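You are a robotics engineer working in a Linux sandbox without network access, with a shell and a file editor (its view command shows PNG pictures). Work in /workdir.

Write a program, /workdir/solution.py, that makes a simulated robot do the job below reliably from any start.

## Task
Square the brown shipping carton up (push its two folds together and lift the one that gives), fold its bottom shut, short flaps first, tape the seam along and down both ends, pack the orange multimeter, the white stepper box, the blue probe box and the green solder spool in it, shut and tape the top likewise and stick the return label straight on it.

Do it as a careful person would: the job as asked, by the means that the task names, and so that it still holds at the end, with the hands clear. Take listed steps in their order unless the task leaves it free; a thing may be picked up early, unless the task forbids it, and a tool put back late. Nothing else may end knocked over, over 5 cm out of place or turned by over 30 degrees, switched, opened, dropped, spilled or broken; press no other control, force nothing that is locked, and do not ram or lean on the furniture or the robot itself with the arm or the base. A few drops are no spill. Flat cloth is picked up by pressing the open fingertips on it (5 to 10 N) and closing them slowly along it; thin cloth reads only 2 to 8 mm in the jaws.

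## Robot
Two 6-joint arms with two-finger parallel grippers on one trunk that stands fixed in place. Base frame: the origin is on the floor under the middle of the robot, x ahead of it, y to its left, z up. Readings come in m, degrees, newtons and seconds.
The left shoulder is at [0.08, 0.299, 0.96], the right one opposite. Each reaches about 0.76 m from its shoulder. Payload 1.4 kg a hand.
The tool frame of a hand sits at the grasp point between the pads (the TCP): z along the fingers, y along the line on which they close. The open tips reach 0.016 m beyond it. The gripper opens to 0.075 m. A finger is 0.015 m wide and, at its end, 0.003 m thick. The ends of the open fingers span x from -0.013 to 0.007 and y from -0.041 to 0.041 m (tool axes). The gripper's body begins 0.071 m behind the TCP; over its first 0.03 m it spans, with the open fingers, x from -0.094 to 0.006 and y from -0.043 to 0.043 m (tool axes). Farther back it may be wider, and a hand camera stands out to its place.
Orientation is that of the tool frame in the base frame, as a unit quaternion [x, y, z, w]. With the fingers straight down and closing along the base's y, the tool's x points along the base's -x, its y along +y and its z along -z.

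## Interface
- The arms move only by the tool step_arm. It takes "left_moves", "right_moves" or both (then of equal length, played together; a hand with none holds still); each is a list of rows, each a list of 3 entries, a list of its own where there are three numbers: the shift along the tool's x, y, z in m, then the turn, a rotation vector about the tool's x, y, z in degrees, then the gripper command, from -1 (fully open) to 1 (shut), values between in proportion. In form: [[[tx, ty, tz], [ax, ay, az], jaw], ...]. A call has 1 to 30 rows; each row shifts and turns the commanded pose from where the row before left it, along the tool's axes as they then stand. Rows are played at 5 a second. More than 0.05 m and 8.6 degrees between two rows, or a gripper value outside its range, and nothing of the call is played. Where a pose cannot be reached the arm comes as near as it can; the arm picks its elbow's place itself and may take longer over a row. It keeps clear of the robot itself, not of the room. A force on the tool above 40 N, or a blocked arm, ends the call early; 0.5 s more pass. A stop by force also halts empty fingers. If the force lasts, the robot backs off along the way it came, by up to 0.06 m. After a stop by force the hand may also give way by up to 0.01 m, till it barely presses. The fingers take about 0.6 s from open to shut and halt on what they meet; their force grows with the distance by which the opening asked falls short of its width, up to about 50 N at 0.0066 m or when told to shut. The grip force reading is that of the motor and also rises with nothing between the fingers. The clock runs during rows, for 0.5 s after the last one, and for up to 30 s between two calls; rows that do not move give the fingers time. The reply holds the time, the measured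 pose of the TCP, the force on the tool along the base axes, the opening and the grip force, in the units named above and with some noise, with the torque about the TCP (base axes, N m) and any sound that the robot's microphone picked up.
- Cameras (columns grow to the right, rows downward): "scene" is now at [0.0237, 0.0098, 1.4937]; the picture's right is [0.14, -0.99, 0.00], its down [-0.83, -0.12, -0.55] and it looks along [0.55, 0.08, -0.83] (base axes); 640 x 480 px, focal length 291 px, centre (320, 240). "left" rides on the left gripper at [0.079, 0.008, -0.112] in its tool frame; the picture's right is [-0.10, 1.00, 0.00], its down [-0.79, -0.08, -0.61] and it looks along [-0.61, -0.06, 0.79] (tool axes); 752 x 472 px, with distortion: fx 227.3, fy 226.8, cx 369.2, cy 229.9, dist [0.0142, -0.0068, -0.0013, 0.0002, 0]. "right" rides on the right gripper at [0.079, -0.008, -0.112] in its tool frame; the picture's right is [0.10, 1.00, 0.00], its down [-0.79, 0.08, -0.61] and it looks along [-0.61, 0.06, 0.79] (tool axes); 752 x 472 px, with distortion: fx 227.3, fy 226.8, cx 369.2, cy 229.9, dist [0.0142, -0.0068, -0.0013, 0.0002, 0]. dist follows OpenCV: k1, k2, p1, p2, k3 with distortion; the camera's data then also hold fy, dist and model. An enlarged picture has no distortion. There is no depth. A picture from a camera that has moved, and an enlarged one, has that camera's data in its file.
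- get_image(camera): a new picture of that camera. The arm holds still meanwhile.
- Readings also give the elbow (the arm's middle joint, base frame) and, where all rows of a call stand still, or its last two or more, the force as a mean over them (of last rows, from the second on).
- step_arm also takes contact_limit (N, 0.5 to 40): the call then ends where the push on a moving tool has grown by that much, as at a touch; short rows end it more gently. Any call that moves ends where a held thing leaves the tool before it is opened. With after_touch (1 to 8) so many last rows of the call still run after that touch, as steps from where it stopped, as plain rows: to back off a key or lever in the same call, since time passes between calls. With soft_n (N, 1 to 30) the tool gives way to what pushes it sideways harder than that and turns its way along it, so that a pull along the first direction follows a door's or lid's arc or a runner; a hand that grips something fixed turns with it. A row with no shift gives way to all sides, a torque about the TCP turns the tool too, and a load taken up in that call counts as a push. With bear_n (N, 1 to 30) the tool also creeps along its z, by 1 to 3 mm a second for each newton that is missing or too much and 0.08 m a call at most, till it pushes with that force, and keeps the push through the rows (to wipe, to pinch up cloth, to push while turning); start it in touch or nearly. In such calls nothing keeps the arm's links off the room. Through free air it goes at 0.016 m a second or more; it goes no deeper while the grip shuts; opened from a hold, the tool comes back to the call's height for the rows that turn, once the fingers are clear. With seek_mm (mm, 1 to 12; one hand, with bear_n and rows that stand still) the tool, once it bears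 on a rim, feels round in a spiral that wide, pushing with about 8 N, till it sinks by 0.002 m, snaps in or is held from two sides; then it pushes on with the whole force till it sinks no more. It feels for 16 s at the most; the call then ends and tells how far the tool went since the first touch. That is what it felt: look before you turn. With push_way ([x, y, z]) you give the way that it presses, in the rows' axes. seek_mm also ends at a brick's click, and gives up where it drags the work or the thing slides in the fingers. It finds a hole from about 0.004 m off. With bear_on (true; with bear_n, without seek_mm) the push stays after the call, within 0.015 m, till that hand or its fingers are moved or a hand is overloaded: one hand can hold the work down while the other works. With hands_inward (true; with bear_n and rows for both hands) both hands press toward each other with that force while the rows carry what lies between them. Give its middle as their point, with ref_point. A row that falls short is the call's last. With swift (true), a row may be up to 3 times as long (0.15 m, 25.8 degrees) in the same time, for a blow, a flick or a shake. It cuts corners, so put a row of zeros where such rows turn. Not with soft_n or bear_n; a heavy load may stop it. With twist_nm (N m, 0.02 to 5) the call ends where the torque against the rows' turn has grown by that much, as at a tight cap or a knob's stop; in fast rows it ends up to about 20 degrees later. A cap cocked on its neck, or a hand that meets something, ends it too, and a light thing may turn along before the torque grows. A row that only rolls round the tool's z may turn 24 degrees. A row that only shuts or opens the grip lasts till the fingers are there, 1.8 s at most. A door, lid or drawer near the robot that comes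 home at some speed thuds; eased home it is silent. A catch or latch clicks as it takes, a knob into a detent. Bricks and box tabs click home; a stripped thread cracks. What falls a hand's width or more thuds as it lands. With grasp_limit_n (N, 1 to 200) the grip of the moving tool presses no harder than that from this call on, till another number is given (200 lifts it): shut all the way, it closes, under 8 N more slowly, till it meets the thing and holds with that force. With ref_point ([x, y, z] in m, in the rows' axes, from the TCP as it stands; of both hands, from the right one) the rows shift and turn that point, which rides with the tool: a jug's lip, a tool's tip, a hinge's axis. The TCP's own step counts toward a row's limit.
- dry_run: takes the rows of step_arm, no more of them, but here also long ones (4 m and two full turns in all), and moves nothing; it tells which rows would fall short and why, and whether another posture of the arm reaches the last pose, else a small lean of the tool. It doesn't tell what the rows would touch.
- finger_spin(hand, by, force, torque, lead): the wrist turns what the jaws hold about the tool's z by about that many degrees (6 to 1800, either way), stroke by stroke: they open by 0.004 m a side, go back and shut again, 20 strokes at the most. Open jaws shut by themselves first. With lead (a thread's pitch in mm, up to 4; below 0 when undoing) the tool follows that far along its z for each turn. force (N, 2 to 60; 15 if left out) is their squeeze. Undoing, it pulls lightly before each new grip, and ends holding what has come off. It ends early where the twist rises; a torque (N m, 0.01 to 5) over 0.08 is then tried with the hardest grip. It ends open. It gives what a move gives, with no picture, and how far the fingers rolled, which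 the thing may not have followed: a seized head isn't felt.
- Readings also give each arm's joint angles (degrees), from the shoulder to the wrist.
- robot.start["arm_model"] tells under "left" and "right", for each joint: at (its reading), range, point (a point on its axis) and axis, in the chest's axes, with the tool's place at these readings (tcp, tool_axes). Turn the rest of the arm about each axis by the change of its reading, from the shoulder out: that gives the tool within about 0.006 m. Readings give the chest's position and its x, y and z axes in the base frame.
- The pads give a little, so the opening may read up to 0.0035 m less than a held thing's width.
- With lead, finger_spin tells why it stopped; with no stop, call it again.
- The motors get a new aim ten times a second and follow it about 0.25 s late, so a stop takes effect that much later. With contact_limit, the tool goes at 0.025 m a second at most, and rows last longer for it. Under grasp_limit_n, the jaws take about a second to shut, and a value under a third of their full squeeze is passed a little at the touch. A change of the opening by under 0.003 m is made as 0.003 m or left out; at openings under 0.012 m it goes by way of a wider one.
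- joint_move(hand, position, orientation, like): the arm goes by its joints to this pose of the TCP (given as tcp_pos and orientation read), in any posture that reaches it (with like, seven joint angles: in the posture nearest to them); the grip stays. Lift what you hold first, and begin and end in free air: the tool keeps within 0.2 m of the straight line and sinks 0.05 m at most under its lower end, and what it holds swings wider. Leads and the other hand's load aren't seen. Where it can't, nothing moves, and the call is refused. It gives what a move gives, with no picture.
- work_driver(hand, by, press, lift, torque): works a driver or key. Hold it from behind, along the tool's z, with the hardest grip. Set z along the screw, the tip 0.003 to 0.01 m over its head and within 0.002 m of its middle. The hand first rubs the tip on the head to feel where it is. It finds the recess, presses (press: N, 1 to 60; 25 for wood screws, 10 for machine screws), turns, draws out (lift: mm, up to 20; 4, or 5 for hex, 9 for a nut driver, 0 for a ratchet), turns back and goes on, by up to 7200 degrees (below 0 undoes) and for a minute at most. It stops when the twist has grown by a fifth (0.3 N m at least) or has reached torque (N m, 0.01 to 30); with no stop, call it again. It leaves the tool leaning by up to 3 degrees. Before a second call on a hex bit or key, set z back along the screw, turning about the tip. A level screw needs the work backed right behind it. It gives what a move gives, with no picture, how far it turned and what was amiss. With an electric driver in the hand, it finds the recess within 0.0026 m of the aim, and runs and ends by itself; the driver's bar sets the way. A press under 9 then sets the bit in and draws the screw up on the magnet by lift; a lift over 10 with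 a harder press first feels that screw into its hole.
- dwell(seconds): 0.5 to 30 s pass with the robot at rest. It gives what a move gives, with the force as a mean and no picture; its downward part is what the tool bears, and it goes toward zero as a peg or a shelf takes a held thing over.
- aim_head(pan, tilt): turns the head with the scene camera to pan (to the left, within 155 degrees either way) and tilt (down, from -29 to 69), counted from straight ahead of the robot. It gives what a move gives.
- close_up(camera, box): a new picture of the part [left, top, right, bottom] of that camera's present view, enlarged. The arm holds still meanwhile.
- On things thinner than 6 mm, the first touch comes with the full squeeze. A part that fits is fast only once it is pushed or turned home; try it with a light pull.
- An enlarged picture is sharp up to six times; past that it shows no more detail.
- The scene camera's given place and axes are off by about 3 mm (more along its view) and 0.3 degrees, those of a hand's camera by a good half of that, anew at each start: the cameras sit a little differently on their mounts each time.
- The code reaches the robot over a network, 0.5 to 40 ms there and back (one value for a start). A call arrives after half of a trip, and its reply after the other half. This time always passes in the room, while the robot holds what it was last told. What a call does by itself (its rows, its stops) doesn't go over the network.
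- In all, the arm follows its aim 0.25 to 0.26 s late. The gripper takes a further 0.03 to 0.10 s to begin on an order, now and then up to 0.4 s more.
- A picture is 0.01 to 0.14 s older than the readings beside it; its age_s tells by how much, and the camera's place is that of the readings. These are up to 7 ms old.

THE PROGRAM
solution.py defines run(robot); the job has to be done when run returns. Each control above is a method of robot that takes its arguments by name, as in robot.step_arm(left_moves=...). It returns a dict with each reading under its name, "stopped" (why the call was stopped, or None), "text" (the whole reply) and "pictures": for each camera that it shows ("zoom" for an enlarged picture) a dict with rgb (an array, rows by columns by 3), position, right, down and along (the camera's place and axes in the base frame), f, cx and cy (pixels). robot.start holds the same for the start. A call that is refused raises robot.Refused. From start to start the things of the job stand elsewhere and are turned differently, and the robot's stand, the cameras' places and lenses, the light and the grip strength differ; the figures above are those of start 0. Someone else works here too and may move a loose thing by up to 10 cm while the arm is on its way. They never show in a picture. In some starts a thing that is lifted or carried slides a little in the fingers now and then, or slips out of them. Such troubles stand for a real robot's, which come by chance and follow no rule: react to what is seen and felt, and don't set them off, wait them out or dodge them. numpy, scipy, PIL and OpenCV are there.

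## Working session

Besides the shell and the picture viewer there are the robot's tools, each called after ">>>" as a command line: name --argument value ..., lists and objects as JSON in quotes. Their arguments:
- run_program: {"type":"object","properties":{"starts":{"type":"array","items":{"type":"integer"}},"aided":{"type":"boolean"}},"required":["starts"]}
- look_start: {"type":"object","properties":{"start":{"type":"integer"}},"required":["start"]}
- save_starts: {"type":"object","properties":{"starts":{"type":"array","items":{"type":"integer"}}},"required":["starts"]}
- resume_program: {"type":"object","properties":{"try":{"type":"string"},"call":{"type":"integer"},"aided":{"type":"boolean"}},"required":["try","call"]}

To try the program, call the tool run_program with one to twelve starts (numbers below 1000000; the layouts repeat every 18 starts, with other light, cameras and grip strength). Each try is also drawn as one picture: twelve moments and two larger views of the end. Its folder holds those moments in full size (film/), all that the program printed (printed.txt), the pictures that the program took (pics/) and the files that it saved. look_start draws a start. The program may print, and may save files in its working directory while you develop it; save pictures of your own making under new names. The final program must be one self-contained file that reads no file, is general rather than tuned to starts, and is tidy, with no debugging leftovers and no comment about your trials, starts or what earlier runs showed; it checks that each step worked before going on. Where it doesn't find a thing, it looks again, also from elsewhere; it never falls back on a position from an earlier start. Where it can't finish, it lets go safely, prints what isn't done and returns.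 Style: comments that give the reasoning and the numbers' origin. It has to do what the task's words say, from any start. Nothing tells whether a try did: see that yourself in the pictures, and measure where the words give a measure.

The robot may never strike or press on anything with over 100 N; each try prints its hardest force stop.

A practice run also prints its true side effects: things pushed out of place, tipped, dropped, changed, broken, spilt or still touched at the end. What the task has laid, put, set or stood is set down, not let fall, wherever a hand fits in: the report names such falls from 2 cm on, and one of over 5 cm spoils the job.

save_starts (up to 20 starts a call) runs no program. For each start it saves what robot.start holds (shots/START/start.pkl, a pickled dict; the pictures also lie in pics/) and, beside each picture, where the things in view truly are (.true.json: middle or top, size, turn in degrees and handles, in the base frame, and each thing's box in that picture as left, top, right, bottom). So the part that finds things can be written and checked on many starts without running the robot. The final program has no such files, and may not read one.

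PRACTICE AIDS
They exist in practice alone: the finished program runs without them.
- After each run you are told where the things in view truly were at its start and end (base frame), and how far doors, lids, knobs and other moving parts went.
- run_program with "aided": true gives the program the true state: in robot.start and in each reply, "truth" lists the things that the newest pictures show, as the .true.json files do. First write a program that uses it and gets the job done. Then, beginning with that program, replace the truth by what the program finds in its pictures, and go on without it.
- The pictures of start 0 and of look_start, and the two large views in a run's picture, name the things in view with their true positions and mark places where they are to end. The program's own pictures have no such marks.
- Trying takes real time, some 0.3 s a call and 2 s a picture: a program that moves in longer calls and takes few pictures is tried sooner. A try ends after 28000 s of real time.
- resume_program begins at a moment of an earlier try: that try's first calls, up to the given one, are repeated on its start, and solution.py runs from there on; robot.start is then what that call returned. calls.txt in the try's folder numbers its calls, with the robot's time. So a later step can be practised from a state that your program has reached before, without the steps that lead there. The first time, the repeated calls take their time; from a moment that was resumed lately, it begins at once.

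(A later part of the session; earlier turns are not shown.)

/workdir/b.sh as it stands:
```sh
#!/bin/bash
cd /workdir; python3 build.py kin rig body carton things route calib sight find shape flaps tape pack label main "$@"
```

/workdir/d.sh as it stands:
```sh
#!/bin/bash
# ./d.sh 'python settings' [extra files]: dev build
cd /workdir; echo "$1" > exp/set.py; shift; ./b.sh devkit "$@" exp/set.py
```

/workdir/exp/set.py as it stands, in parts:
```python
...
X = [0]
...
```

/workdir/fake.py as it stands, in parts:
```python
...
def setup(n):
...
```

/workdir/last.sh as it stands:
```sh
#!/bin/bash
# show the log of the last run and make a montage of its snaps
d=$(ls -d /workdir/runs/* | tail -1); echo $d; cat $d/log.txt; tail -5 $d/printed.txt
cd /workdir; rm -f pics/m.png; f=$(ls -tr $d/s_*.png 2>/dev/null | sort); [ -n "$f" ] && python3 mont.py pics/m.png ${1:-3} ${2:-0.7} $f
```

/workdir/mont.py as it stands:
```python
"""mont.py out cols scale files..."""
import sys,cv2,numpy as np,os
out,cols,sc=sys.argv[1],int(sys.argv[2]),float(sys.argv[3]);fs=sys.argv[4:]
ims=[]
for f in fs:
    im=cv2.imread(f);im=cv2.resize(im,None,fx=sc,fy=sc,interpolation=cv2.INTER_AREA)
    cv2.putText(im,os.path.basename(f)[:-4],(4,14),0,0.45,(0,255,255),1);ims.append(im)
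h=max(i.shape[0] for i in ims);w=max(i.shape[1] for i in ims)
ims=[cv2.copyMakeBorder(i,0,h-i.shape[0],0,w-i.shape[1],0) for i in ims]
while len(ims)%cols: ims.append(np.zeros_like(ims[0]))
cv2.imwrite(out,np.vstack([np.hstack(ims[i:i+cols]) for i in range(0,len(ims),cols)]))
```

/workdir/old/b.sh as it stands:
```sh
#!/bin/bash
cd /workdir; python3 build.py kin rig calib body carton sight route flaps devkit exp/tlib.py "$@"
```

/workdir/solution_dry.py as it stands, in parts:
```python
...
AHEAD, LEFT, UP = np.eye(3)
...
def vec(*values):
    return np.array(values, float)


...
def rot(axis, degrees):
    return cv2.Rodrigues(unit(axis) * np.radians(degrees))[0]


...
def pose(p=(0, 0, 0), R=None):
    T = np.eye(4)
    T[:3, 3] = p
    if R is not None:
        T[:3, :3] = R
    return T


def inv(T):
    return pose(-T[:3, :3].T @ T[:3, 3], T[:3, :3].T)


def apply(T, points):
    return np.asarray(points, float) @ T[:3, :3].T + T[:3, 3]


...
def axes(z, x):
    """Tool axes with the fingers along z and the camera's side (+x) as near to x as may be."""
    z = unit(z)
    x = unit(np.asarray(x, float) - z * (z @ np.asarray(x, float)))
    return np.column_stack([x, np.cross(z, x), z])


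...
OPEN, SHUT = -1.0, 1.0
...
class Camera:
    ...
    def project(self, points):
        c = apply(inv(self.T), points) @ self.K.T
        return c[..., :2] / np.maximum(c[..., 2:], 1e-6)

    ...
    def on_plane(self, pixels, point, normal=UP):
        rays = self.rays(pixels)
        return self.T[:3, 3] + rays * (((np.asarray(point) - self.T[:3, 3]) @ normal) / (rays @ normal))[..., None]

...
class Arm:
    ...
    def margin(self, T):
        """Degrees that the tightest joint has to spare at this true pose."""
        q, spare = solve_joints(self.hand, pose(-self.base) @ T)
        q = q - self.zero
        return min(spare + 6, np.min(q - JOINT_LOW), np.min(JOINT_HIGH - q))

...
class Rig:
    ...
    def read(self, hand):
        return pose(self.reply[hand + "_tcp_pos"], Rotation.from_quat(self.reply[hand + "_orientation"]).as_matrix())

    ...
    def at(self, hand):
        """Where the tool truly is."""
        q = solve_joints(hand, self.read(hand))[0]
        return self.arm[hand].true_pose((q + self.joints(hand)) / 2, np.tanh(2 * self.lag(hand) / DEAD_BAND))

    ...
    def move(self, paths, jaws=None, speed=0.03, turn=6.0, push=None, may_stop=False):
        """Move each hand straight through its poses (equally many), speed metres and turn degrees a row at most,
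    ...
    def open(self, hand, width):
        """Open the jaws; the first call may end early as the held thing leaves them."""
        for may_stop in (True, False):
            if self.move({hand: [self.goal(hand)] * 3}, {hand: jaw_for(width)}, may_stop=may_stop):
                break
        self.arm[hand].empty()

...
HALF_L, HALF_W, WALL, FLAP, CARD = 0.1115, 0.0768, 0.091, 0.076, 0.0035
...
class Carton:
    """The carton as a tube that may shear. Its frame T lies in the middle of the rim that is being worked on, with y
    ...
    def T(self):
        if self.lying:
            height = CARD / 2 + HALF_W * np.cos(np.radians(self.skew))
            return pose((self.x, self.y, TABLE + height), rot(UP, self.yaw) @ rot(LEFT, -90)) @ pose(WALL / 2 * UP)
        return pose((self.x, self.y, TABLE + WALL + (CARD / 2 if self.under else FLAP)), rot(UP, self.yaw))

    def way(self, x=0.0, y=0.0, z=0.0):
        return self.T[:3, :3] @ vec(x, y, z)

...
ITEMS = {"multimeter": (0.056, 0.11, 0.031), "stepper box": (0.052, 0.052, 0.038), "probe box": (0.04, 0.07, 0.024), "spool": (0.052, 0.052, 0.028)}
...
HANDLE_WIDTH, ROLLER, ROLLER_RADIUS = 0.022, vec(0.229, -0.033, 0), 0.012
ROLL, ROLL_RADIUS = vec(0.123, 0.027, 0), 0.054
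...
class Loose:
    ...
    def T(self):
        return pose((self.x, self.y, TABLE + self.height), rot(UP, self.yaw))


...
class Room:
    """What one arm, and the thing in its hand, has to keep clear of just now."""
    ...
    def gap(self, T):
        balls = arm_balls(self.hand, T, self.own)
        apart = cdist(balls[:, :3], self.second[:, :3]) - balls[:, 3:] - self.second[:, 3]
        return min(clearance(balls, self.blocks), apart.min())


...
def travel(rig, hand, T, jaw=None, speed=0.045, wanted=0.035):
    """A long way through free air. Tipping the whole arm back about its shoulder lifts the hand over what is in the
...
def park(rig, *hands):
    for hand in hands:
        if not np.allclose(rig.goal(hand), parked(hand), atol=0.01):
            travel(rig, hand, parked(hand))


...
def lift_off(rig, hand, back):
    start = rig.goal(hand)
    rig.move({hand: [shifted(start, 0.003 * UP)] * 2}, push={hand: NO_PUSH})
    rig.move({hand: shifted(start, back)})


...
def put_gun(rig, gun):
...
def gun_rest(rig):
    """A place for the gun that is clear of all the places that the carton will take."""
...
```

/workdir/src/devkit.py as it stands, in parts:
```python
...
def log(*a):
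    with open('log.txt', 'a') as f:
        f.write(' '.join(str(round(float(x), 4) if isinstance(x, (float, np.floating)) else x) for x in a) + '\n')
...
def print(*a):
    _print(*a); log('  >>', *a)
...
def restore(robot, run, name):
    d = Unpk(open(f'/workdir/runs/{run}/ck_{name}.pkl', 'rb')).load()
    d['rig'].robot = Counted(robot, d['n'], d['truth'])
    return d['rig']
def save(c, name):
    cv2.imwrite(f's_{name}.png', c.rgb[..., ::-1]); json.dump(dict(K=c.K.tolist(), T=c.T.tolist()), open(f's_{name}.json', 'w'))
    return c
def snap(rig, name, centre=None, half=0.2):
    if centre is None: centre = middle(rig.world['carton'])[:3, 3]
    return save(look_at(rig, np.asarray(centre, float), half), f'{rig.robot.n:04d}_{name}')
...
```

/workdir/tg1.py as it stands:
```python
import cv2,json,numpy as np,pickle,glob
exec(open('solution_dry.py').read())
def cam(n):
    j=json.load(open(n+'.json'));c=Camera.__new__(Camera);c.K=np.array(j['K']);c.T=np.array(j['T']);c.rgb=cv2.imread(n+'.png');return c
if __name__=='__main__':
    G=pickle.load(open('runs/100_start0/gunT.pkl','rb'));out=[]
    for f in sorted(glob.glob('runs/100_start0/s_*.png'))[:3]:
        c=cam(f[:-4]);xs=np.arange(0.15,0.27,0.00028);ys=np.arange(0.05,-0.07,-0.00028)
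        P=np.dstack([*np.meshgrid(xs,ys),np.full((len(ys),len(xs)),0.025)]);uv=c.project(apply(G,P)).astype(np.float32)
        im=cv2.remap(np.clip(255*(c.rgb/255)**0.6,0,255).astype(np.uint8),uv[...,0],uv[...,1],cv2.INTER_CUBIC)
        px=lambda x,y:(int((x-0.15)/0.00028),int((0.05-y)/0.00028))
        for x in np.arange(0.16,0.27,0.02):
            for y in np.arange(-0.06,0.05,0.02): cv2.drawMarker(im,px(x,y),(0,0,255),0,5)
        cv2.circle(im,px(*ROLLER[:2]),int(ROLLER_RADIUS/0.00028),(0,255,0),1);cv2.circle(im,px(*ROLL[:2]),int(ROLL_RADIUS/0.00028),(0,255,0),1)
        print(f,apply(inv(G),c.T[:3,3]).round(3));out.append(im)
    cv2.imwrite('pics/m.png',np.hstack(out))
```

```bash
cd /workdir && ./last.sh 2 0.9 | cut -c1-130 | sed 's/tape_seam://g' | sed -n '/edge call/,$p' | grep -v "at\[.*17[0-9]\."
```

```text
edge call 781
test 0 -55 4
    2317 [782] r: at[ -0. 130. -14.] miss[-0.  2. -4.] F[-5. -5. -2.] lag[ 0.4 -0.2 -1.9 -4.8  1.9 -3.4]
    2318 [783] r: at[ -1. 122. -14.] miss[-1. -1. -2.] F[ 1.  6. -0.] lag[-1.8 -0.2  0.8 -2.9  3.9 -6.5]
    2319 [784] r: at[  0. 122. -37.] miss[ 0. -1.  2.] F[-1.  6.  1.] lag[-1.8  0.6  0.9 -2.9  4.  -6.3]
    2320 [785] r: at[ -0. 125. -38.] miss[-0. -1.  1.] F[-6. -5. -1.] lag[ 0.3  0.3 -1.7 -3.1  1.6 -2.1]
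  NOTE 787 2322/roll:2293 heard: snap
test 0.05 -47 7
    2317 [789] r: at[ 52. 136.  -9.] miss[2. 4. 1.] F[0. 2. 3.] lag[-0.7 -0.   0.9 -6.4 -0.3 -3.3]
    2318 [790] r: at[ 48. 121. -11.] miss[-2. -2.  1.] F[ 8. 10. -5.] lag[-3.1 -2.5  1.1 -2.6  6.6 -9.7]
    2319 [791] r: at[ 50. 121. -35.] miss[ 0. -2.  4.] F[0. 8. 1.] lag[-3.1  0.4  1.2 -2.1  6.6 -9.4]
    2320 [792] r: at[ 51. 126. -36.] miss[1. 0. 3.] F[-5. -3. -1.] lag[ 0.2 -0.  -1.2 -3.9  1.  -1.8]
test -0.05 -47 4
    2317 [796] r: at[-48. 135. -12.] miss[ 2.  3. -2.] F[-1.  2.  2.] lag[-0.4  0.1  0.6 -5.4  0.6 -3.4]
    2318 [797] r: at[-51. 120. -11.] miss[-1. -3.  1.] F[ 6.  9. -6.] lag[-1.4 -2.5  0.8 -2.7  3.9 -6.7]
    2319 [798] r: at[-51. 120. -41.] miss[-1. -3. -1.] F[-1.  6.  2.] lag[-1.3  0.1  0.9 -2.6  4.3 -6.6]
    2320 [799] r: at[-52. 122. -42.] miss[-2. -3. -2.] F[-4. -5. -3.] lag[ 0.7 -0.3 -1.6 -3.3  1.7 -1.8]
== end [call 817 t 1573]
```

View /workdir/pics/m.png

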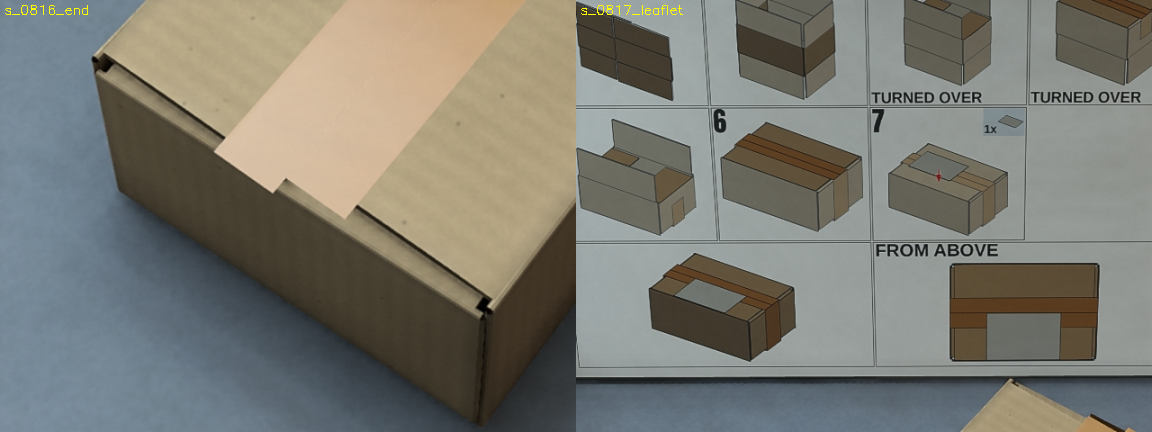

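```bash
cd /workdir && for r in 077 081 082 083 084; do ls runs/${r}_start0/s_*.png 2>/dev/null | tr '\n' ' '; done; echo; grep -h "rip\|snap" runs/08[1-4]_start0/*.txt | cut -c1-80 | head; python3 - <<'E'
import cv2,numpy as np,glob
fs=[sorted(glob.glob('runs/081_start0/s_*.png'))[-1],'runs/096_start0/s_0500_step9.png']
o=[np.clip(255*(cv2.imread(f)/255)**0.6,0,255).astype(np.uint8) for f in fs]
cv2.imwrite('pics/m.png',np.hstack(o));print(fs)
E
```

```text
runs/077_start0/s_540.png runs/077_start0/s_566.png runs/077_start0/s_597.png runs/077_start0/s_646.png runs/077_start0/s_666.png runs/081_start0/s_875.png runs/082_start0/s_872.png runs/082_start0/s_876.png runs/082_start0/s_882.png runs/083_start0/s_874.png runs/083_start0/s_875.png runs/083_start0/s_878.png runs/083_start0/s_883.png 
  NOTE call 857 heard: snap ([16.4, 39.9, 0.0, 100.0, 10.1, 36.2, 11.4], [60.9, 
  NOTE call 857 heard: snap ([16.4, 39.9, 0.0, 100.0, 10.1, 36.2, 11.4], [60.9, 
['runs/081_start0/s_875.png', 'runs/096_start0/s_0500_step9.png']
```

```bash
cd /workdir && python3 - <<'E'
import cv2,numpy as np,glob
fs=['runs/083_start0/s_883.png','runs/077_start0/s_597.png','runs/096_start0/s_0500_step9.png']
o=[np.clip(255*(cv2.imread(f)/255)**0.6,0,255).astype(np.uint8) for f in fs]
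o[2]=o[2][120:440,260:560];o[2]=cv2.resize(o[2],None,fx=1.5,fy=1.5)
o[0]=o[0][:,60:560];o[1]=o[1][:,60:560]
cv2.imwrite('pics/m.png',np.hstack(o))
E
```

```text
Traceback (most recent call last):
  File "<stdin>", line 6, in <module>
ValueError: all the input array dimensions except for the concatenation axis must match exactly, but along dimension 0, the array at index 0 has size 472 and the array at index 1 has size 480
```

```bash
cd /workdir && python3 - <<'E'
import cv2,numpy as np,glob
fs=['runs/083_start0/s_874.png','runs/077_start0/s_597.png','runs/096_start0/s_0500_step9.png']
o=[np.clip(255*(cv2.imread(f)/255)**0.6,0,255).astype(np.uint8) for f in fs]
o[2]=o[2][120:440,260:560]
o=[cv2.resize(a,(int(a.shape[1]*400/a.shape[0]),400)) for a in o]
cv2.imwrite('pics/m.png',np.hstack(o));print('ok')
E
```

```text
ok
```

View /workdir/pics/m.png

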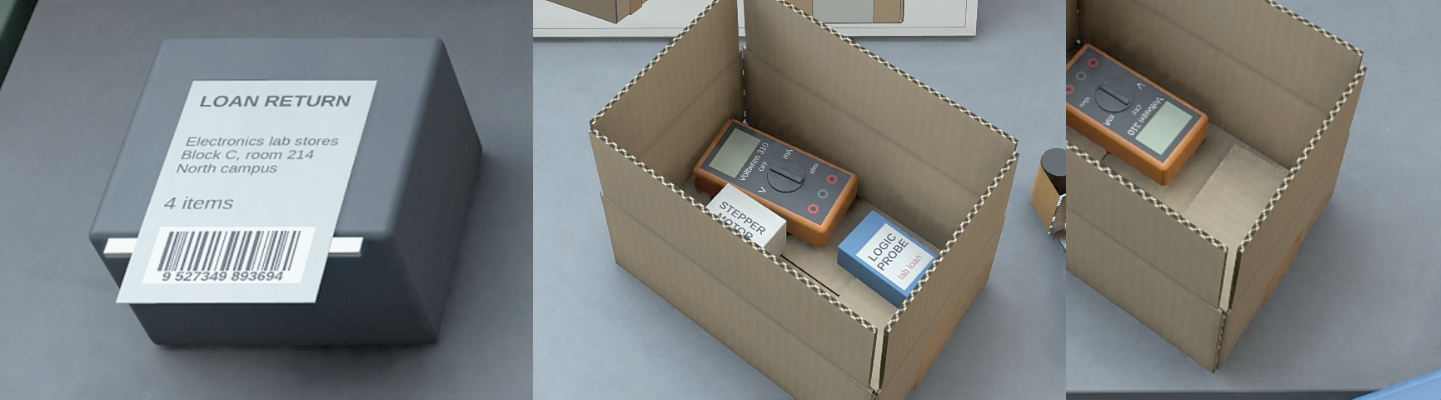

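```bash
cd /workdir && ls runs/08[5-8]_start0/s_*.png | tr '\n' ' '; python3 - <<'E'
import cv2,numpy as np,glob
fs=['runs/077_start0/s_666.png',sorted(glob.glob('runs/08[5-7]_start0/s_*.png'))[-1]]
o=[np.clip(255*(cv2.imread(f)/255)**0.6,0,255).astype(np.uint8) for f in fs]
o=[cv2.resize(a,(int(a.shape[1]*400/a.shape[0]),400)) for a in o]
cv2.imwrite('pics/m.png',np.hstack(o));print(fs)
E
```

```text
runs/085_start0/s_877.png runs/085_start0/s_886.png runs/085_start0/s_891.png runs/085_start0/s_hand.png runs/086_start0/s_901.png runs/086_start0/s_911.png runs/086_start0/s_924.png runs/086_start0/s_929.png ['runs/077_start0/s_666.png', 'runs/086_start0/s_929.png']
```

View /workdir/pics/m.png

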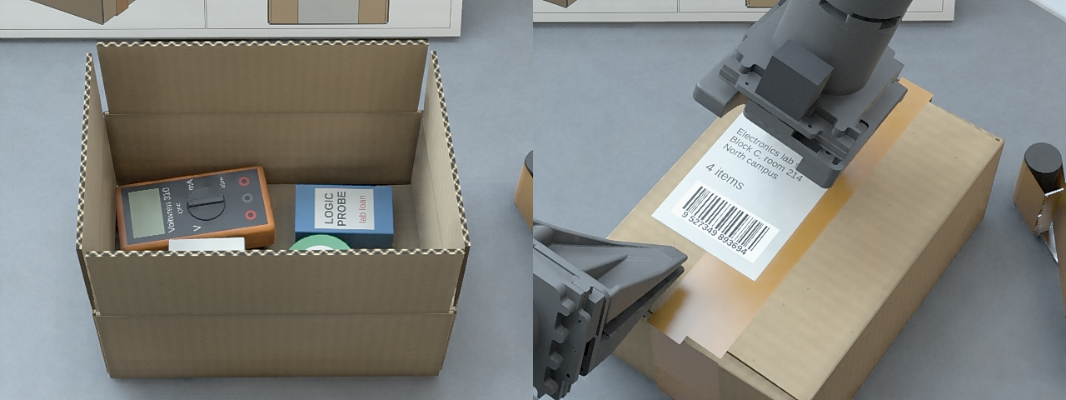

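```bash
cd /workdir && grep -h "box\b\|Carton" runs/079_start0/log.txt | tail -2 | cut -c1-200; cat > tg3.py <<'E'
from tg1 import *
from scipy.optimize import least_squares
def hub(f,box,p,t):
    c=cam(f);b,g,r=np.moveaxis(cv2.GaussianBlur(c.rgb.astype(np.float32),(0,0),0.8),-1,0)
    R=box.T[:3,:3]@rot(AHEAD,t)@np.column_stack([-UP,-LEFT,-AHEAD]);G=pose(apply(box.T,np.array(p)/1000)-R@ROLLER,R)
    m=np.uint8((b-r)/(r+g+b+10)>0.12);n,lab=cv2.connectedComponents(m);u,v=c.project(apply(G,ROLL+0.025*UP)).astype(int)
    pts=max(cv2.findContours(np.uint8(lab==lab[v,u]),0,1)[0],key=len)[:,0].astype(float)
    def res(x):
        H=G@pose(ROLL+vec(x[0],x[1],0.025),rot(AHEAD,x[2])@rot(LEFT,x[3]));q=apply(inv(H),c.on_plane(pts,H[:3,3],H[:3,2]));return (np.hypot(q[:,0],q[:,1])-x[4])*1000
    s=least_squares(res,[0,0,0,0,0.0365],loss='soft_l1',f_scale=0.3,x_scale=[1e-3,1e-3,1,1,1e-3]);x=s.x
    nrm=box.T[:3,:3].T@(G[:3,:3]@rot(AHEAD,x[2])@rot(LEFT,x[3]))[:,2]
    print(f[-22:],'shift',(x[:2]*1000).round(1),'about x,y',x[2:4].round(1),'r',round(x[4]*1000,1),'rms',s.fun.std().round(2),'axis in carton (deg y,z)',np.degrees(nrm[1:]).round(1))
if __name__=='__main__':
    box=Carton(0.448,-0.033,53.7,2.0,under=90)
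    for n,p in (('0784',(1,131,-11)),('0786',(0,122,-11)),('0788',(0,122,-38))): hub(f'runs/099_start0/s_{n}_roll',box,p,-47)
    hub('runs/080_start0/s_851',Carton(0.484-0.046+0.002,0.029-0.0613,53.5,2.7,under=90),(4.5,125,-51),-47)
E
python3 tg3.py
```

```text
Carton(x=np.float64(0.4316059016904238), y=np.float64(-0.039699542660230805), yaw=np.float64(10.890376554166831), skew=np.float64(2.752367962959961), lying=False, under=90, far=50, near=0.0, left=88, 
099_start0/s_0784_roll shift [-9.9  3.2] about x,y [-1.2  0.2] r 35.4 rms 0.34 axis in carton (deg y,z) [-1.   0.7]
099_start0/s_0786_roll shift [-13.    1.2] about x,y [-1.   0.2] r 34.9 rms 0.37 axis in carton (deg y,z) [-0.8  0.6]
099_start0/s_0788_roll shift [-14.2   1.7] about x,y [-1.3  0.3] r 34.8 rms 0.43 axis in carton (deg y,z) [-1.1  0.8]
runs/080_start0/s_851 shift [ 2.4 -1.4] about x,y [-1.5  1.5] r 34.3 rms 0.64 axis in carton (deg y,z) [-2.1  0.1]
```

```bash
cd /workdir && cat > /tmp/x.py <<'E'
def run(robot):
  try:
    rig = restore(robot, "101_start0", "edge"); box = rig.world['carton']
    def gun_at(y, z, tilt):
        R = box.T[:3, :3] @ rot(AHEAD, tilt) @ np.column_stack([-UP, -LEFT, -AHEAD])
        return pose(apply(box.T, (0, y, z + CARD / 2)) - R @ ROLLER, R) @ rig.arm["right"].grasp
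    def roll(points, along=0.0, down=0.0, speed=0.005):
        rig.move({"right": [gun_at(*point) for point in points]}, speed=speed, turn=3, push={"right": box.way(0, along, -down)})
    end, top = HALF_L + ROLLER_RADIUS, 0.01
    lift_off(rig, 'left', 0.05 * UP)
    target = apply(box.T, (0, 0.118, -0.015))
    best = None
    for pitch in (20, 30, 40):
        R = box.T[:3, :3] @ axes(rot(LEFT, -pitch) @ -AHEAD, UP)
        T = pose(apply(box.T, (0.24, 0.12, 0.09)) - R @ vec(0.079, 0.008, -0.112), R)
        log(pitch, rig.arm['left'].margin(T), Room(rig, 'left', 0.075).gap(T))
        if best is None and rig.arm['left'].margin(T) > 0: best = T
    travel(rig, 'left', best, OPEN)
    def look(n):
        c = rig.look('left'); u, v = c.project(target); u = np.clip(u, 70, 680); v = np.clip(v, 44, 428)
        save(rig.look('left', (u - 70, v - 44, u + 70, v + 44)), n)
        log(n, (1000 * apply(inv(box.T) @ rig.at('right'), rig.arm['right'].push_at)).round(1))
    look('a')
    roll([(end + 0.005, top + 0.002, -40), (end + 0.005, -0.012, -47)]); look('b')
    roll([(end, -0.014, -47)] * 3, along=-3); look('c')
    roll([(end, -0.041, -47)] * 2, along=-3); look('d')
  except Exception: log(traceback.format_exc()[-900:])
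E
./d.sh "$(cat /tmp/x.py)"
```

```text
(no output)
```

>>> resume_program --try "101_start0" --call 781 --aided false

```text
start 0: the program ran to its end; ended at 1473 s after 2 calls; force stops 0; side effects: pc gun is still touched; picture: runs/102_start0/film.png
truly, at the start (base frame, m): brown shipping carton middle [0.487, 0.125, 0.742], turned -90.0 degrees; orange multimeter middle [0.372, 0.333, 0.755], turned 164.0 degrees; brown shipping carton inside top [0.447, 0.125, 0.818], turned -90.0 degrees; white stepper box middle [0.362, 0.445, 0.759], turned -40.0 degrees; blue probe box middle [0.495, 0.316, 0.752], turned -167.0 degrees; green solder spool middle [0.492, -0.36, 0.754], turned -75.0 degrees; return label middle [0.597, 0.36, 0.815], turned -90.0 degrees; brown shipping carton back bottom flap middle [0.403, -0.025, 0.751], turned to 0.0 degrees (shut 90.0, open 0.0); brown shipping carton left bottom flap middle [0.407, 0.16, 0.748], turned to 0.0 degrees (shut 90.0, open 0.0); brown shipping carton front bottom flap middle [0.403, 0.125, 0.742], turned to 0.0 degrees (shut 90.0, open 0.0); brown shipping carton back wall middle [0.487, -0.025, 0.751], turned to 178.0 degrees (shut 90.0, open 0.0); brown shipping carton left wall middle [0.487, 0.16, 0.748], turned to 2.0 degrees (shut 90.0, open 0.0); brown shipping carton left top flap middle [0.567, 0.16, 0.748], turned to 0.0 degrees (shut 90.0, open 0.0); brown shipping carton back top flap middle [0.571, -0.025, 0.751], turned to 0.0 degrees (shut 90.0, open 0.0); white sleeve middle [0.399, 0.586, 0.762], turned 90.0 degrees; label feeder middle [0.623, 0.36, 0.777], turned -90.0 degrees
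truly, at the end (base frame, m): brown shipping carton middle [0.492, 0.029, 0.787], turned -37.0 degrees; return label middle [0.597, 0.36, 0.815], turned -90.0 degrees; blue tape gun middle [0.338, 0.045, 0.996], turned -38.0 degrees; brown shipping carton front top flap middle [0.469, -0.002, 0.833], turned to 90.3 degrees (shut 90.0, open 0.0); brown shipping carton left top flap middle [0.39, 0.011, 0.829], turned to 90.0 degrees (shut 90.0, open 0.0); brown shipping carton back top flap middle [0.428, -0.067, 0.833], turned to 90.3 degrees (shut 90.0, open 0.0); brown shipping carton right top flap middle [0.506, -0.08, 0.829], turned to 90.0 degrees (shut 90.0, open 0.0); brown shipping carton left wall middle [0.359, 0.033, 0.787], turned to 87.5 degrees (shut 90.0, open 0.0); brown shipping carton front bottom flap middle [0.469, -0.002, 0.742], turned to 90.0 degrees (shut 90.0, open 0.0); brown shipping carton back wall middle [0.404, -0.098, 0.787], turned to 92.5 degrees (shut 90.0, open 0.0); brown shipping carton right wall middle [0.537, -0.102, 0.787], turned to 87.5 degrees (shut 90.0, open 0.0); carton leaflet middle [0.753, 0.05, 0.873], turned -90.0 degrees; label feeder middle [0.623, 0.36, 0.777], turned -90.0 degrees
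truly, parts that move: brown shipping carton back bottom flap turns from 90 (shut) to 0 (open) degrees: 0 at the start, 0 to 90 on the way, 90 at the end; brown shipping carton left bottom flap turns from 90 (shut) to 0 (open) degrees: 0 at the start, 0 to 0 on the way, 0 at the end; brown shipping carton front bottom flap turns from 90 (shut) to 0 (open) degrees: 0 at the start, 0 to 90 on the way, 90 at the end; brown shipping carton back wall turns from 90 (shut) to 0 (open) degrees: 178 at the start, 92.5 to 178 on the way, 92.5 at the end; brown shipping carton left wall turns from 90 (shut) to 0 (open) degrees: 2 at the start, 2 to 87.5 on the way, 87.5 at the end; brown shipping carton left top flap turns from 90 (shut) to 0 (open) degrees: 0 at the start, 0 to 90 on the way, 90 at the end; brown shipping carton back top flap turns from 90 (shut) to 0 (open) degrees: 0 at the start, 0 to 90.3 on the way, 90.3 at the end; brown shipping carton right top flap turns from 90 (shut) to 0 (open) degrees: 88.5 at the start, 88.5 to 90 on the way, 90 at the end
```

```bash
cd /workdir && cat runs/102_start0/log.txt | tail -12 | cut -c1-150; cat > tg4.py <<'E'
from fake import *
g=setup(18); box=Carton(0.448,-0.033,53.7,under=90,far=90,near=90,left=90,right=90); g.world['carton']=box
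for k in ('gun',*ITEMS): g.world.pop(k)
r=Room(g,'left',0.075);o=[]
for x,z,pitch,yaw,roll in product((0.16,0.2,0.25),(0.03,0.08,0.13),(10,25,40,55,70),(-40,-20,0,20,40),(0,90,-90,180)):
    R=box.T[:3,:3]@axes(rot(UP,yaw)@rot(LEFT,-pitch)@-AHEAD,UP)@rot(UP,roll);T=pose(apply(box.T,(x,0.12,z))-R@vec(0.079,0.008,-0.112),R)
    d=R.T@(apply(box.T,(0,0.118,-0.015))-apply(box.T,(x,0.12,z)));a=d@vec(-0.61,-0.06,0.79);u=d@vec(-0.1,1,0)/a;v=d@vec(-0.79,-0.08,-0.61)/a
    if a>0 and abs(u)<1.2 and -0.8<v<-0.2 and g.arm['left'].margin(T)>3 and r.gap(T)>0.015: o.append((x,z,pitch,yaw,roll,round(u,2),round(v,2)))
print(o[:12])
E
python3 tg4.py
```

```text
    travel(rig, 'left', best, OPEN)
    ~~~~~~^^^^^^^^^^^^^^^^^^^^^^^^^
  File "solution.py", line 705, in travel
    T = arm.eased(T)
  File "solution.py", line 219, in eased
    if self.margin(T) > 0:
       ~~~~~~~~~~~^^^
  File "solution.py", line 213, in margin
    q, spare = solve_joints(self.hand, pose(-self.base) @ T)
                                       ~~~~~~~~~~~~~~~~~^~~
ValueError: matmul: Input operand 1 does not have enough dimensions (has 0, gufunc core with signature (n?,k),(k,m?)->(n?,m?) requires 1)

[(0.16, 0.03, 25, 20, 180, np.float64(-0.36), np.float64(-0.52)), (0.16, 0.03, 25, 40, 180, np.float64(-0.86), np.float64(-0.54)), (0.16, 0.08, 40, 0, 180, np.float64(0.03), np.float64(-0.54)), (0.16, 0.08, 40, 20, 180, np.float64(-0.32), np.float64(-0.54)), (0.16, 0.08, 40, 40, 180, np.float64(-0.75), np.float64(-0.61)), (0.16, 0.08, 55, 0, 180, np.float64(0.05), np.float64(-0.24)), (0.16, 0.08, 55, 20, 180, np.float64(-0.26), np.float64(-0.24)), (0.16, 0.08, 55, 40, 180, np.float64(-0.63), np.float64(-0.3)), (0.16, 0.13, 40, 20, 0, np.float64(0.32), np.float64(-0.71)), (0.16, 0.13, 40, 40, 0, np.float64(0.65),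 np.float64(-0.61)), (0.16, 0.13, 55, 0, 180, np.float64(0.03), np.float64(-0.46)), (0.16, 0.13, 55, 20, 180, np.float64(-0.26), np.float64(-0.47))]
```

```bash
cd /workdir && python3 - <<'E'
s=open('/tmp/x.py').read()
a=s.index("    best = None");b=s.index("    travel(rig, 'left'")
s=s[:a]+"""    R=box.T[:3,:3]@axes(rot(UP,20)@rot(LEFT,-25)@-AHEAD,UP)@rot(UP,180);best=pose(apply(box.T,(0.16,0.12,0.03))-R@vec(0.079,0.008,-0.112),R)
"""+s[b:]
s=s.replace("70, 680","90, 660").replace("44, 428","56, 415").replace("u - 70, v - 44, u + 70, v + 44","u - 90, v - 56, u + 90, v + 56")
open('/tmp/x.py','w').write(s)
E
./d.sh "$(cat /tmp/x.py)"
```

```text
(no output)
```

>>> resume_program --try "101_start0" --call 781 --aided false

```text
start 0: the program ran to its end; ended at 1486 s after 14 calls; force stops 0; side effects: pc gun is still touched; picture: runs/103_start0/film.png
truly, at the start (base frame, m): brown shipping carton middle [0.487, 0.125, 0.742], turned -90.0 degrees; orange multimeter middle [0.372, 0.333, 0.755], turned 164.0 degrees; brown shipping carton inside top [0.447, 0.125, 0.818], turned -90.0 degrees; white stepper box middle [0.362, 0.445, 0.759], turned -40.0 degrees; blue probe box middle [0.495, 0.316, 0.752], turned -167.0 degrees; green solder spool middle [0.492, -0.36, 0.754], turned -75.0 degrees; return label middle [0.597, 0.36, 0.815], turned -90.0 degrees; brown shipping carton back bottom flap middle [0.403, -0.025, 0.751], turned to 0.0 degrees (shut 90.0, open 0.0); brown shipping carton left bottom flap middle [0.407, 0.16, 0.748], turned to 0.0 degrees (shut 90.0, open 0.0); brown shipping carton front bottom flap middle [0.403, 0.125, 0.742], turned to 0.0 degrees (shut 90.0, open 0.0); brown shipping carton back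 wall middle [0.487, -0.025, 0.751], turned to 178.0 degrees (shut 90.0, open 0.0); brown shipping carton left wall middle [0.487, 0.16, 0.748], turned to 2.0 degrees (shut 90.0, open 0.0); brown shipping carton left top flap middle [0.567, 0.16, 0.748], turned to 0.0 degrees (shut 90.0, open 0.0); brown shipping carton back top flap middle [0.571, -0.025, 0.751], turned to 0.0 degrees (shut 90.0, open 0.0); white sleeve middle [0.399, 0.586, 0.762], turned 90.0 degrees; label feeder middle [0.623, 0.36, 0.777], turned -90.0 degrees
truly, at the end (base frame, m): brown shipping carton middle [0.494, 0.027, 0.787], turned -37.0 degrees; return label middle [0.597, 0.36, 0.815], turned -90.0 degrees; brown shipping carton left top flap middle [0.393, 0.01, 0.829], turned to 90.0 degrees (shut 90.0, open 0.0); blue tape gun middle [0.288, 0.077, 0.924], turned -40.0 degrees; brown shipping carton front top flap middle [0.471, -0.003, 0.833], turned to 90.3 degrees (shut 90.0, open 0.0); brown shipping carton left wall middle [0.361, 0.031, 0.787], turned to 87.5 degrees (shut 90.0, open 0.0); brown shipping carton back top flap middle [0.43, -0.069, 0.833], turned to 90.3 degrees (shut 90.0, open 0.0); brown shipping carton back wall middle [0.407, -0.099, 0.787], turned to 92.5 degrees (shut 90.0, open 0.0); carton leaflet middle [0.753, 0.05, 0.873], turned -90.0 degrees; label feeder middle [0.623, 0.36, 0.777], turned -90.0 degrees
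truly, parts that move: brown shipping carton back bottom flap turns from 90 (shut) to 0 (open) degrees: 0 at the start, 0 to 0 on the way, 0 at the end; brown shipping carton left bottom flap turns from 90 (shut) to 0 (open) degrees: 0 at the start, 0 to 0 on the way, 0 at the end; brown shipping carton front bottom flap turns from 90 (shut) to 0 (open) degrees: 0 at the start, 0 to 0 on the way, 0 at the end; brown shipping carton back wall turns from 90 (shut) to 0 (open) degrees: 178 at the start, 92.5 to 178 on the way, 92.5 at the end; brown shipping carton left wall turns from 90 (shut) to 0 (open) degrees: 2 at the start, 2 to 87.5 on the way, 87.5 at the end; brown shipping carton left top flap turns from 90 (shut) to 0 (open) degrees: 0 at the start, 0 to 90 on the way, 90 at the end; brown shipping carton back top flap turns from 90 (shut) to 0 (open) degrees: 0 at the start, 0 to 90.3 on the way, 90.3 at the end; brown shipping carton front top flap turns from 90 (shut) to 0 (open) degrees: 90.3 at the start, 90.3 to 90.3 on the way, 90.3 at the end
```

```bash
cd /workdir && ./last.sh 2 0.75 | cut -c1-130
```

```text
/workdir/runs/103_start0
a [ -7.6 130.5   4.8]
b [ -9.9 126.9 -12.4]
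c [ -9.7 122.  -13.2]
d [-10.6 119.3 -39.9]
```

View /workdir/pics/m.png

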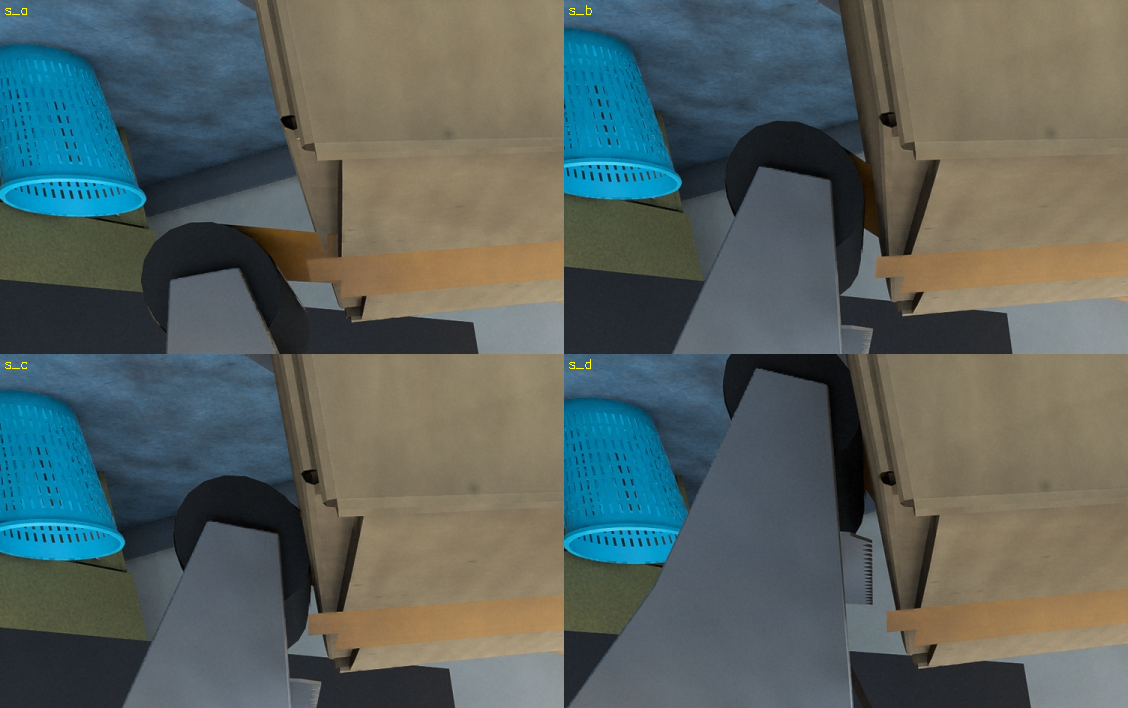

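```bash
cd /workdir && grep -E "^ *(736|737|778|779|780|781|782|783)\b" runs/101_start0/calls.txt | cut -c1-150; grep -B6 "edge call" runs/101_start0/log.txt | cut -c1-140; tail -16 runs/103_start0/calls.txt | cut -c1-90 | head -6
```

```text
736 1383.2 s close_up
737 1383.3 s close_up
778 1467.3 s step_arm
779 1468.1 s step_arm
780 1469.8 s step_arm
781 1470.9 s step_arm
782 1476.6 s step_arm
783 1477.9 s step_arm
  NOTE 777 tape_seam:2310/hold_beside_seam:1760 heard: rip
  NOTE 778 tape_seam:2311/roll:2293 heard: rip, rip, rip, rip
    tape_seam:2311 [779] r: at[-3. 90. 10.] miss[ -3. -10.  -2.] F[-3. -2.  6.] lag[ 0.7  2.2  1.6  4.8 -0.4  2.4]
  NOTE 780 tape_seam:2312/roll:2293 heard: rip
    tape_seam:2312 [780] r: at[-5. 99. 10.] miss[-5. -9. -2.] F[-1. -3.  7.] lag[ 0.6  2.2  2.4  3.8 -0.8  2.7]
    tape_seam:2313 [781] r: at[ -4. 102.  14.] miss[-4. -6. -1.] F[  1.  -2. -10.] lag[ 0.2 -3.3 -2.3 -3.7  0.2 -1.2]
edge call 781
780 1469.8 s step_arm
781 1470.9 s step_arm
782 1472.1 s step_arm
783 1473.0 s step_arm
784 1477.4 s step_arm
785 1477.4 s get_image
```

```bash
cd /workdir && cat > /tmp/x.py <<'E'
def run(robot):
  try:
    rig = restore(robot, "101_start0", "edge"); box = rig.world['carton']; X = [0, 0]
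    def gun_at(y, z, tilt):
        R = box.T[:3, :3] @ rot(UP, X[1]) @ rot(AHEAD, tilt) @ np.column_stack([-UP, -LEFT, -AHEAD])
        return pose(apply(box.T, (X[0], y, z + CARD / 2)) - R @ ROLLER, R) @ rig.arm["right"].grasp
    def roll(points, along=0.0, down=0.0, speed=0.005):
        rig.move({"right": [gun_at(*point) for point in points]}, speed=speed, turn=3, push={"right": box.way(0, along, -down)})
        return rig.reply['text'].count('rip,') + rig.reply['text'].count('rip\n') + rig.reply['text'].endswith('rip')
    end, top, leg, t = HALF_L + ROLLER_RADIUS, 0.01, -0.041, -47
    for k, (x, yaw) in enumerate(((0, 2), (0.05, 4), (-0.05, -2), (0.05, 6.5), (-0.05, -5))):
        X[:] = x, yaw; log('test', x, yaw)
        roll([(end + 0.005, top + 0.002, -40), (end + 0.005, -0.012, t)] if k == 0 else [(end + 0.03, 0.03, t), (end + 0.01, -0.012, t)])
        roll([(end, -0.014, t)] * 3, along=-4)
        roll([(end, leg, t)] * 2, along=-4)
        G = inv(box.T) @ rig.at('right') @ inv(rig.arm['right'].grasp)
        log('   ', (1000 * apply(G, ROLLER)).round(1), 'axis', np.degrees(-G[1:3, 2]).round(1))
        roll([(end + 0.002, leg, t)] * 2)
        roll([(end + 0.008, leg - 0.004, t), (end + 0.035, leg, -30), (end + 0.05, -0.02, -10)])
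        roll([(end + 0.05, 0.06, 5), (end + 0.05, 0.08, 5)], speed=0.01)
    lift_off(rig, "left", 0.05 * UP)
    park(rig, "left")
    put_gun(rig, gun_rest(rig))
    snap(rig, 'end', apply(box.T, (0, 0.11, -0.03)), 0.07)
  except Exception: log(traceback.format_exc()[-900:])
E
./d.sh "$(cat /tmp/x.py)"
```

```text
(no output)
```

>>> resume_program --try "101_start0" --call 781 --aided false

```text
start 0: the program ran to its end; ended at 1620 s after 48 calls; force stops 0; side effects: none; picture: runs/104_start0/film.png
truly, at the start (base frame, m): brown shipping carton middle [0.487, 0.125, 0.742], turned -90.0 degrees; orange multimeter middle [0.372, 0.333, 0.755], turned 164.0 degrees; brown shipping carton inside top [0.447, 0.125, 0.818], turned -90.0 degrees; white stepper box middle [0.362, 0.445, 0.759], turned -40.0 degrees; blue probe box middle [0.495, 0.316, 0.752], turned -167.0 degrees; green solder spool middle [0.492, -0.36, 0.754], turned -75.0 degrees; return label middle [0.597, 0.36, 0.815], turned -90.0 degrees; brown shipping carton back bottom flap middle [0.403, -0.025, 0.751], turned to 0.0 degrees (shut 90.0, open 0.0); brown shipping carton left bottom flap middle [0.407, 0.16, 0.748], turned to 0.0 degrees (shut 90.0, open 0.0); brown shipping carton front bottom flap middle [0.403, 0.125, 0.742], turned to 0.0 degrees (shut 90.0, open 0.0); brown shipping carton back wall middle [0.487, -0.025, 0.751], turned to 178.0 degrees (shut 90.0, open 0.0); brown shipping carton left wall middle [0.487, 0.16, 0.748], turned to 2.0 degrees (shut 90.0, open 0.0); brown shipping carton left top flap middle [0.567, 0.16, 0.748], turned to 0.0 degrees (shut 90.0, open 0.0); brown shipping carton back top flap middle [0.571, -0.025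, 0.751], turned to 0.0 degrees (shut 90.0, open 0.0); white sleeve middle [0.399, 0.586, 0.762], turned 90.0 degrees; label feeder middle [0.623, 0.36, 0.777], turned -90.0 degrees
truly, at the end (base frame, m): brown shipping carton middle [0.492, 0.028, 0.787], turned -37.0 degrees; orange multimeter middle [0.437, 0.018, 0.762], turned -126.0 degrees; return label middle [0.597, 0.36, 0.815], turned -90.0 degrees; white sleeve middle [0.399, 0.586, 0.762], turned 90.0 degrees; white sleeve middle [0.399, 0.612, 0.762], turned 90.0 degrees; white sleeve middle [0.399, 0.638, 0.762], turned 90.0 degrees; digit tube middle [0.457, -0.565, 0.778], turned -104.0 degrees; digit tube middle [0.457, -0.519, 0.778], turned -82.0 degrees; white sleeve middle [0.399, 0.664, 0.762], turned 90.0 degrees; digit tube middle [0.457, -0.611, 0.778], turned -65.0 degrees; ball castor middle [0.444, 0.625, 0.765], turned -90.0 degrees; red thumb nut middle [0.358, 0.734, 0.746], turned -90.0 degrees; digit tube middle [0.509, -0.565, 0.778], turned -78.0 degrees; digit tube middle [0.509, -0.519, 0.778], turned -95.0 degrees; digit tube middle [0.509, -0.611, 0.778], turned -118.0 degrees; tube rack middle [0.483, -0.565, 0.748], turned -90.0 degrees
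truly, parts that move: brown shipping carton back bottom flap turns from 90 (shut) to 0 (open) degrees: 0 at the start, 0 to 0 on the way, 0 at the end; brown shipping carton left bottom flap turns from 90 (shut) to 0 (open) degrees: 0 at the start, 0 to 0 on the way, 0 at the end; brown shipping carton front bottom flap turns from 90 (shut) to 0 (open) degrees: 0 at the start, 0 to 0 on the way, 0 at the end; brown shipping carton back wall turns from 90 (shut) to 0 (open) degrees: 178 at the start, 92.5 to 178 on the way, 92.5 at the end; brown shipping carton left wall turns from 90 (shut) to 0 (open) degrees: 2 at the start, 2 to 87.5 on the way, 87.5 at the end; brown shipping carton left top flap turns from 90 (shut) to 0 (open) degrees: 0 at the start, 0 to 90 on the way, 89.9 at the end; brown shipping carton back top flap turns from 90 (shut) to 0 (open) degrees: 0 at the start, 0 to 90.3 on the way, 89.5 at the end; brown shipping carton front top flap turns from 90 (shut) to 0 (open) degrees: 90.3 at the start, 90.2 to 90.3 on the way, 90.2 at the end
```

```bash
cd /workdir && ./last.sh 1 0.75 | cut -c1-130
```

```text
/workdir/runs/104_start0
test 0 2
  NOTE 784 roll:2291 heard: rip
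    [ -0.9 122.2 -36.6] axis [ 2.  -0.5]
  NOTE 787 roll:2291 heard: snap
test 0.05 4
    [ 51.5 123.6 -35.1] axis [ 4.1 -0.3]
test -0.05 -2
    [-50.1 121.3 -38.2] axis [-1.8 -0.8]
test 0.05 6.5
    [ 52.  124.3 -36.4] axis [ 6.9 -0.3]
test -0.05 -5
    [-49.9 122.1 -37.2] axis [-4.4 -0.8]
```

View /workdir/pics/m.png

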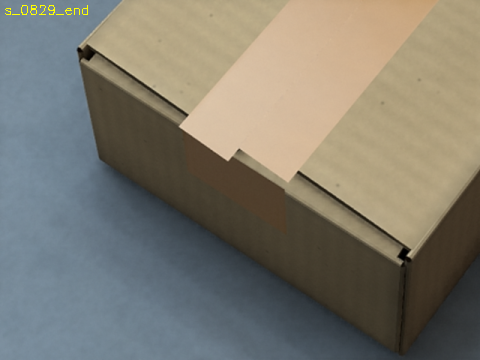

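```bash
cd /workdir && python3 - <<'E'
s=open('/tmp/x.py').read()
a=s.index("        return rig.reply['text']");b=s.index("    lift_off(rig")
s=s[:a]+'''        t = rig.reply['text']; heard.extend(l.split('heard:')[1].split('(')[0].strip() for l in t.split('\\n') if 'heard:' in l)
    end, top, t = HALF_L + ROLLER_RADIUS, 0.01, -47
    heard = []
    roll([(end + 0.02, 0.03, -30), (end + 0.05, 0.09, 5)], speed=0.01); log('first', heard)
    for F, yaws in ((4, (-1, 0, 1, 2, 3, 4, 5, 6)), (7.5, (-3, -1.5, 0, 4, 5.5, 7))):
      for yaw in yaws:
        X[1] = yaw; heard.clear()
        roll([(end + 0.03, 0.03, t), (end + 0.01, -0.012, t)], speed=0.015)
        roll([(end, -0.014, t)] * 3, along=-F); heard.append('|')
        roll([(end, -0.03, t)] * 2, along=-F); heard.append('|')
        G = inv(box.T) @ rig.at('right') @ inv(rig.arm['right'].grasp)
        roll([(end + 0.002, -0.03, t)] * 2)
        roll([(end + 0.035, -0.03, -30), (end + 0.05, -0.02, -10), (end + 0.05, 0.09, 5)], speed=0.012)
        log('test', F, yaw, (1000 * apply(G, ROLLER)).round(1), 'axis', np.degrees(-G[1:3, 2]).round(1), *heard)
'''+s[b:]
open('/tmp/x.py','w').write(s)
E
./d.sh "$(cat /tmp/x.py)"
```

```text
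(no output)
```

>>> resume_program --try "101_start0" --call 781 --aided false

```text
start 0: the program ran to its end; ended at 1712 s after 84 calls; force stops 0; side effects: none; picture: runs/105_start0/film.png
truly, at the start (base frame, m): brown shipping carton middle [0.487, 0.125, 0.742], turned -90.0 degrees; orange multimeter middle [0.372, 0.333, 0.755], turned 164.0 degrees; brown shipping carton inside top [0.447, 0.125, 0.818], turned -90.0 degrees; white stepper box middle [0.362, 0.445, 0.759], turned -40.0 degrees; blue probe box middle [0.495, 0.316, 0.752], turned -167.0 degrees; green solder spool middle [0.492, -0.36, 0.754], turned -75.0 degrees; return label middle [0.597, 0.36, 0.815], turned -90.0 degrees; brown shipping carton back bottom flap middle [0.403, -0.025, 0.751], turned to 0.0 degrees (shut 90.0, open 0.0); brown shipping carton left bottom flap middle [0.407, 0.16, 0.748], turned to 0.0 degrees (shut 90.0, open 0.0); brown shipping carton front bottom flap middle [0.403, 0.125, 0.742], turned to 0.0 degrees (shut 90.0, open 0.0); brown shipping carton back wall middle [0.487, -0.025, 0.751], turned to 178.0 degrees (shut 90.0, open 0.0); brown shipping carton left wall middle [0.487, 0.16, 0.748], turned to 2.0 degrees (shut 90.0, open 0.0); brown shipping carton left top flap middle [0.567, 0.16, 0.748], turned to 0.0 degrees (shut 90.0, open 0.0); brown shipping carton back top flap middle [0.571, -0.025, 0.751], turned to 0.0 degrees (shut 90.0, open 0.0); white sleeve middle [0.399, 0.586, 0.762], turned 90.0 degrees; label feeder middle [0.623, 0.36, 0.777], turned -90.0 degrees
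truly, at the end (base frame, m): brown shipping carton middle [0.492, 0.027, 0.787], turned -37.0 degrees; orange multimeter middle [0.437, 0.017, 0.762], turned -126.0 degrees; return label middle [0.597, 0.36, 0.815], turned -90.0 degrees; white sleeve middle [0.399, 0.586, 0.762], turned 90.0 degrees; white sleeve middle [0.399, 0.612, 0.762], turned 90.0 degrees; white sleeve middle [0.399, 0.638, 0.762], turned 90.0 degrees; white sleeve middle [0.399, 0.664, 0.762], turned 90.0 degrees; digit tube middle [0.457, -0.565, 0.778], turned -104.0 degrees; digit tube middle [0.457, -0.519, 0.778], turned -82.0 degrees; digit tube middle [0.457, -0.611, 0.778], turned -65.0 degrees; ball castor middle [0.444, 0.625, 0.765], turned -90.0 degrees; red thumb nut middle [0.358, 0.734, 0.746], turned -90.0 degrees; digit tube middle [0.509, -0.565, 0.778], turned -78.0 degrees; digit tube middle [0.509, -0.519, 0.778], turned -95.0 degrees; digit tube middle [0.509, -0.611, 0.778], turned -118.0 degrees; tube rack middle [0.483, -0.565, 0.748], turned -90.0 degrees
truly, parts that move: brown shipping carton back bottom flap turns from 90 (shut) to 0 (open) degrees: 0 at the start, 0 to 0 on the way, 0 at the end; brown shipping carton left bottom flap turns from 90 (shut) to 0 (open) degrees: 0 at the start, 0 to 0 on the way, 0 at the end; brown shipping carton front bottom flap turns from 90 (shut) to 0 (open) degrees: 0 at the start, 0 to 0 on the way, 0 at the end; brown shipping carton back wall turns from 90 (shut) to 0 (open) degrees: 178 at the start, 92.5 to 178 on the way, 92.5 at the end; brown shipping carton left wall turns from 90 (shut) to 0 (open) degrees: 2 at the start, 2 to 87.5 on the way, 87.5 at the end; brown shipping carton left top flap turns from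 90 (shut) to 0 (open) degrees: 0 at the start, 0 to 90 on the way, 89.8 at the end; brown shipping carton back top flap turns from 90 (shut) to 0 (open) degrees: 0 at the start, 0 to 90.3 on the way, 88.9 at the end; brown shipping carton front top flap turns from 90 (shut) to 0 (open) degrees: 90.3 at the start, 90.2 to 90.3 on the way, 90.2 at the end
```

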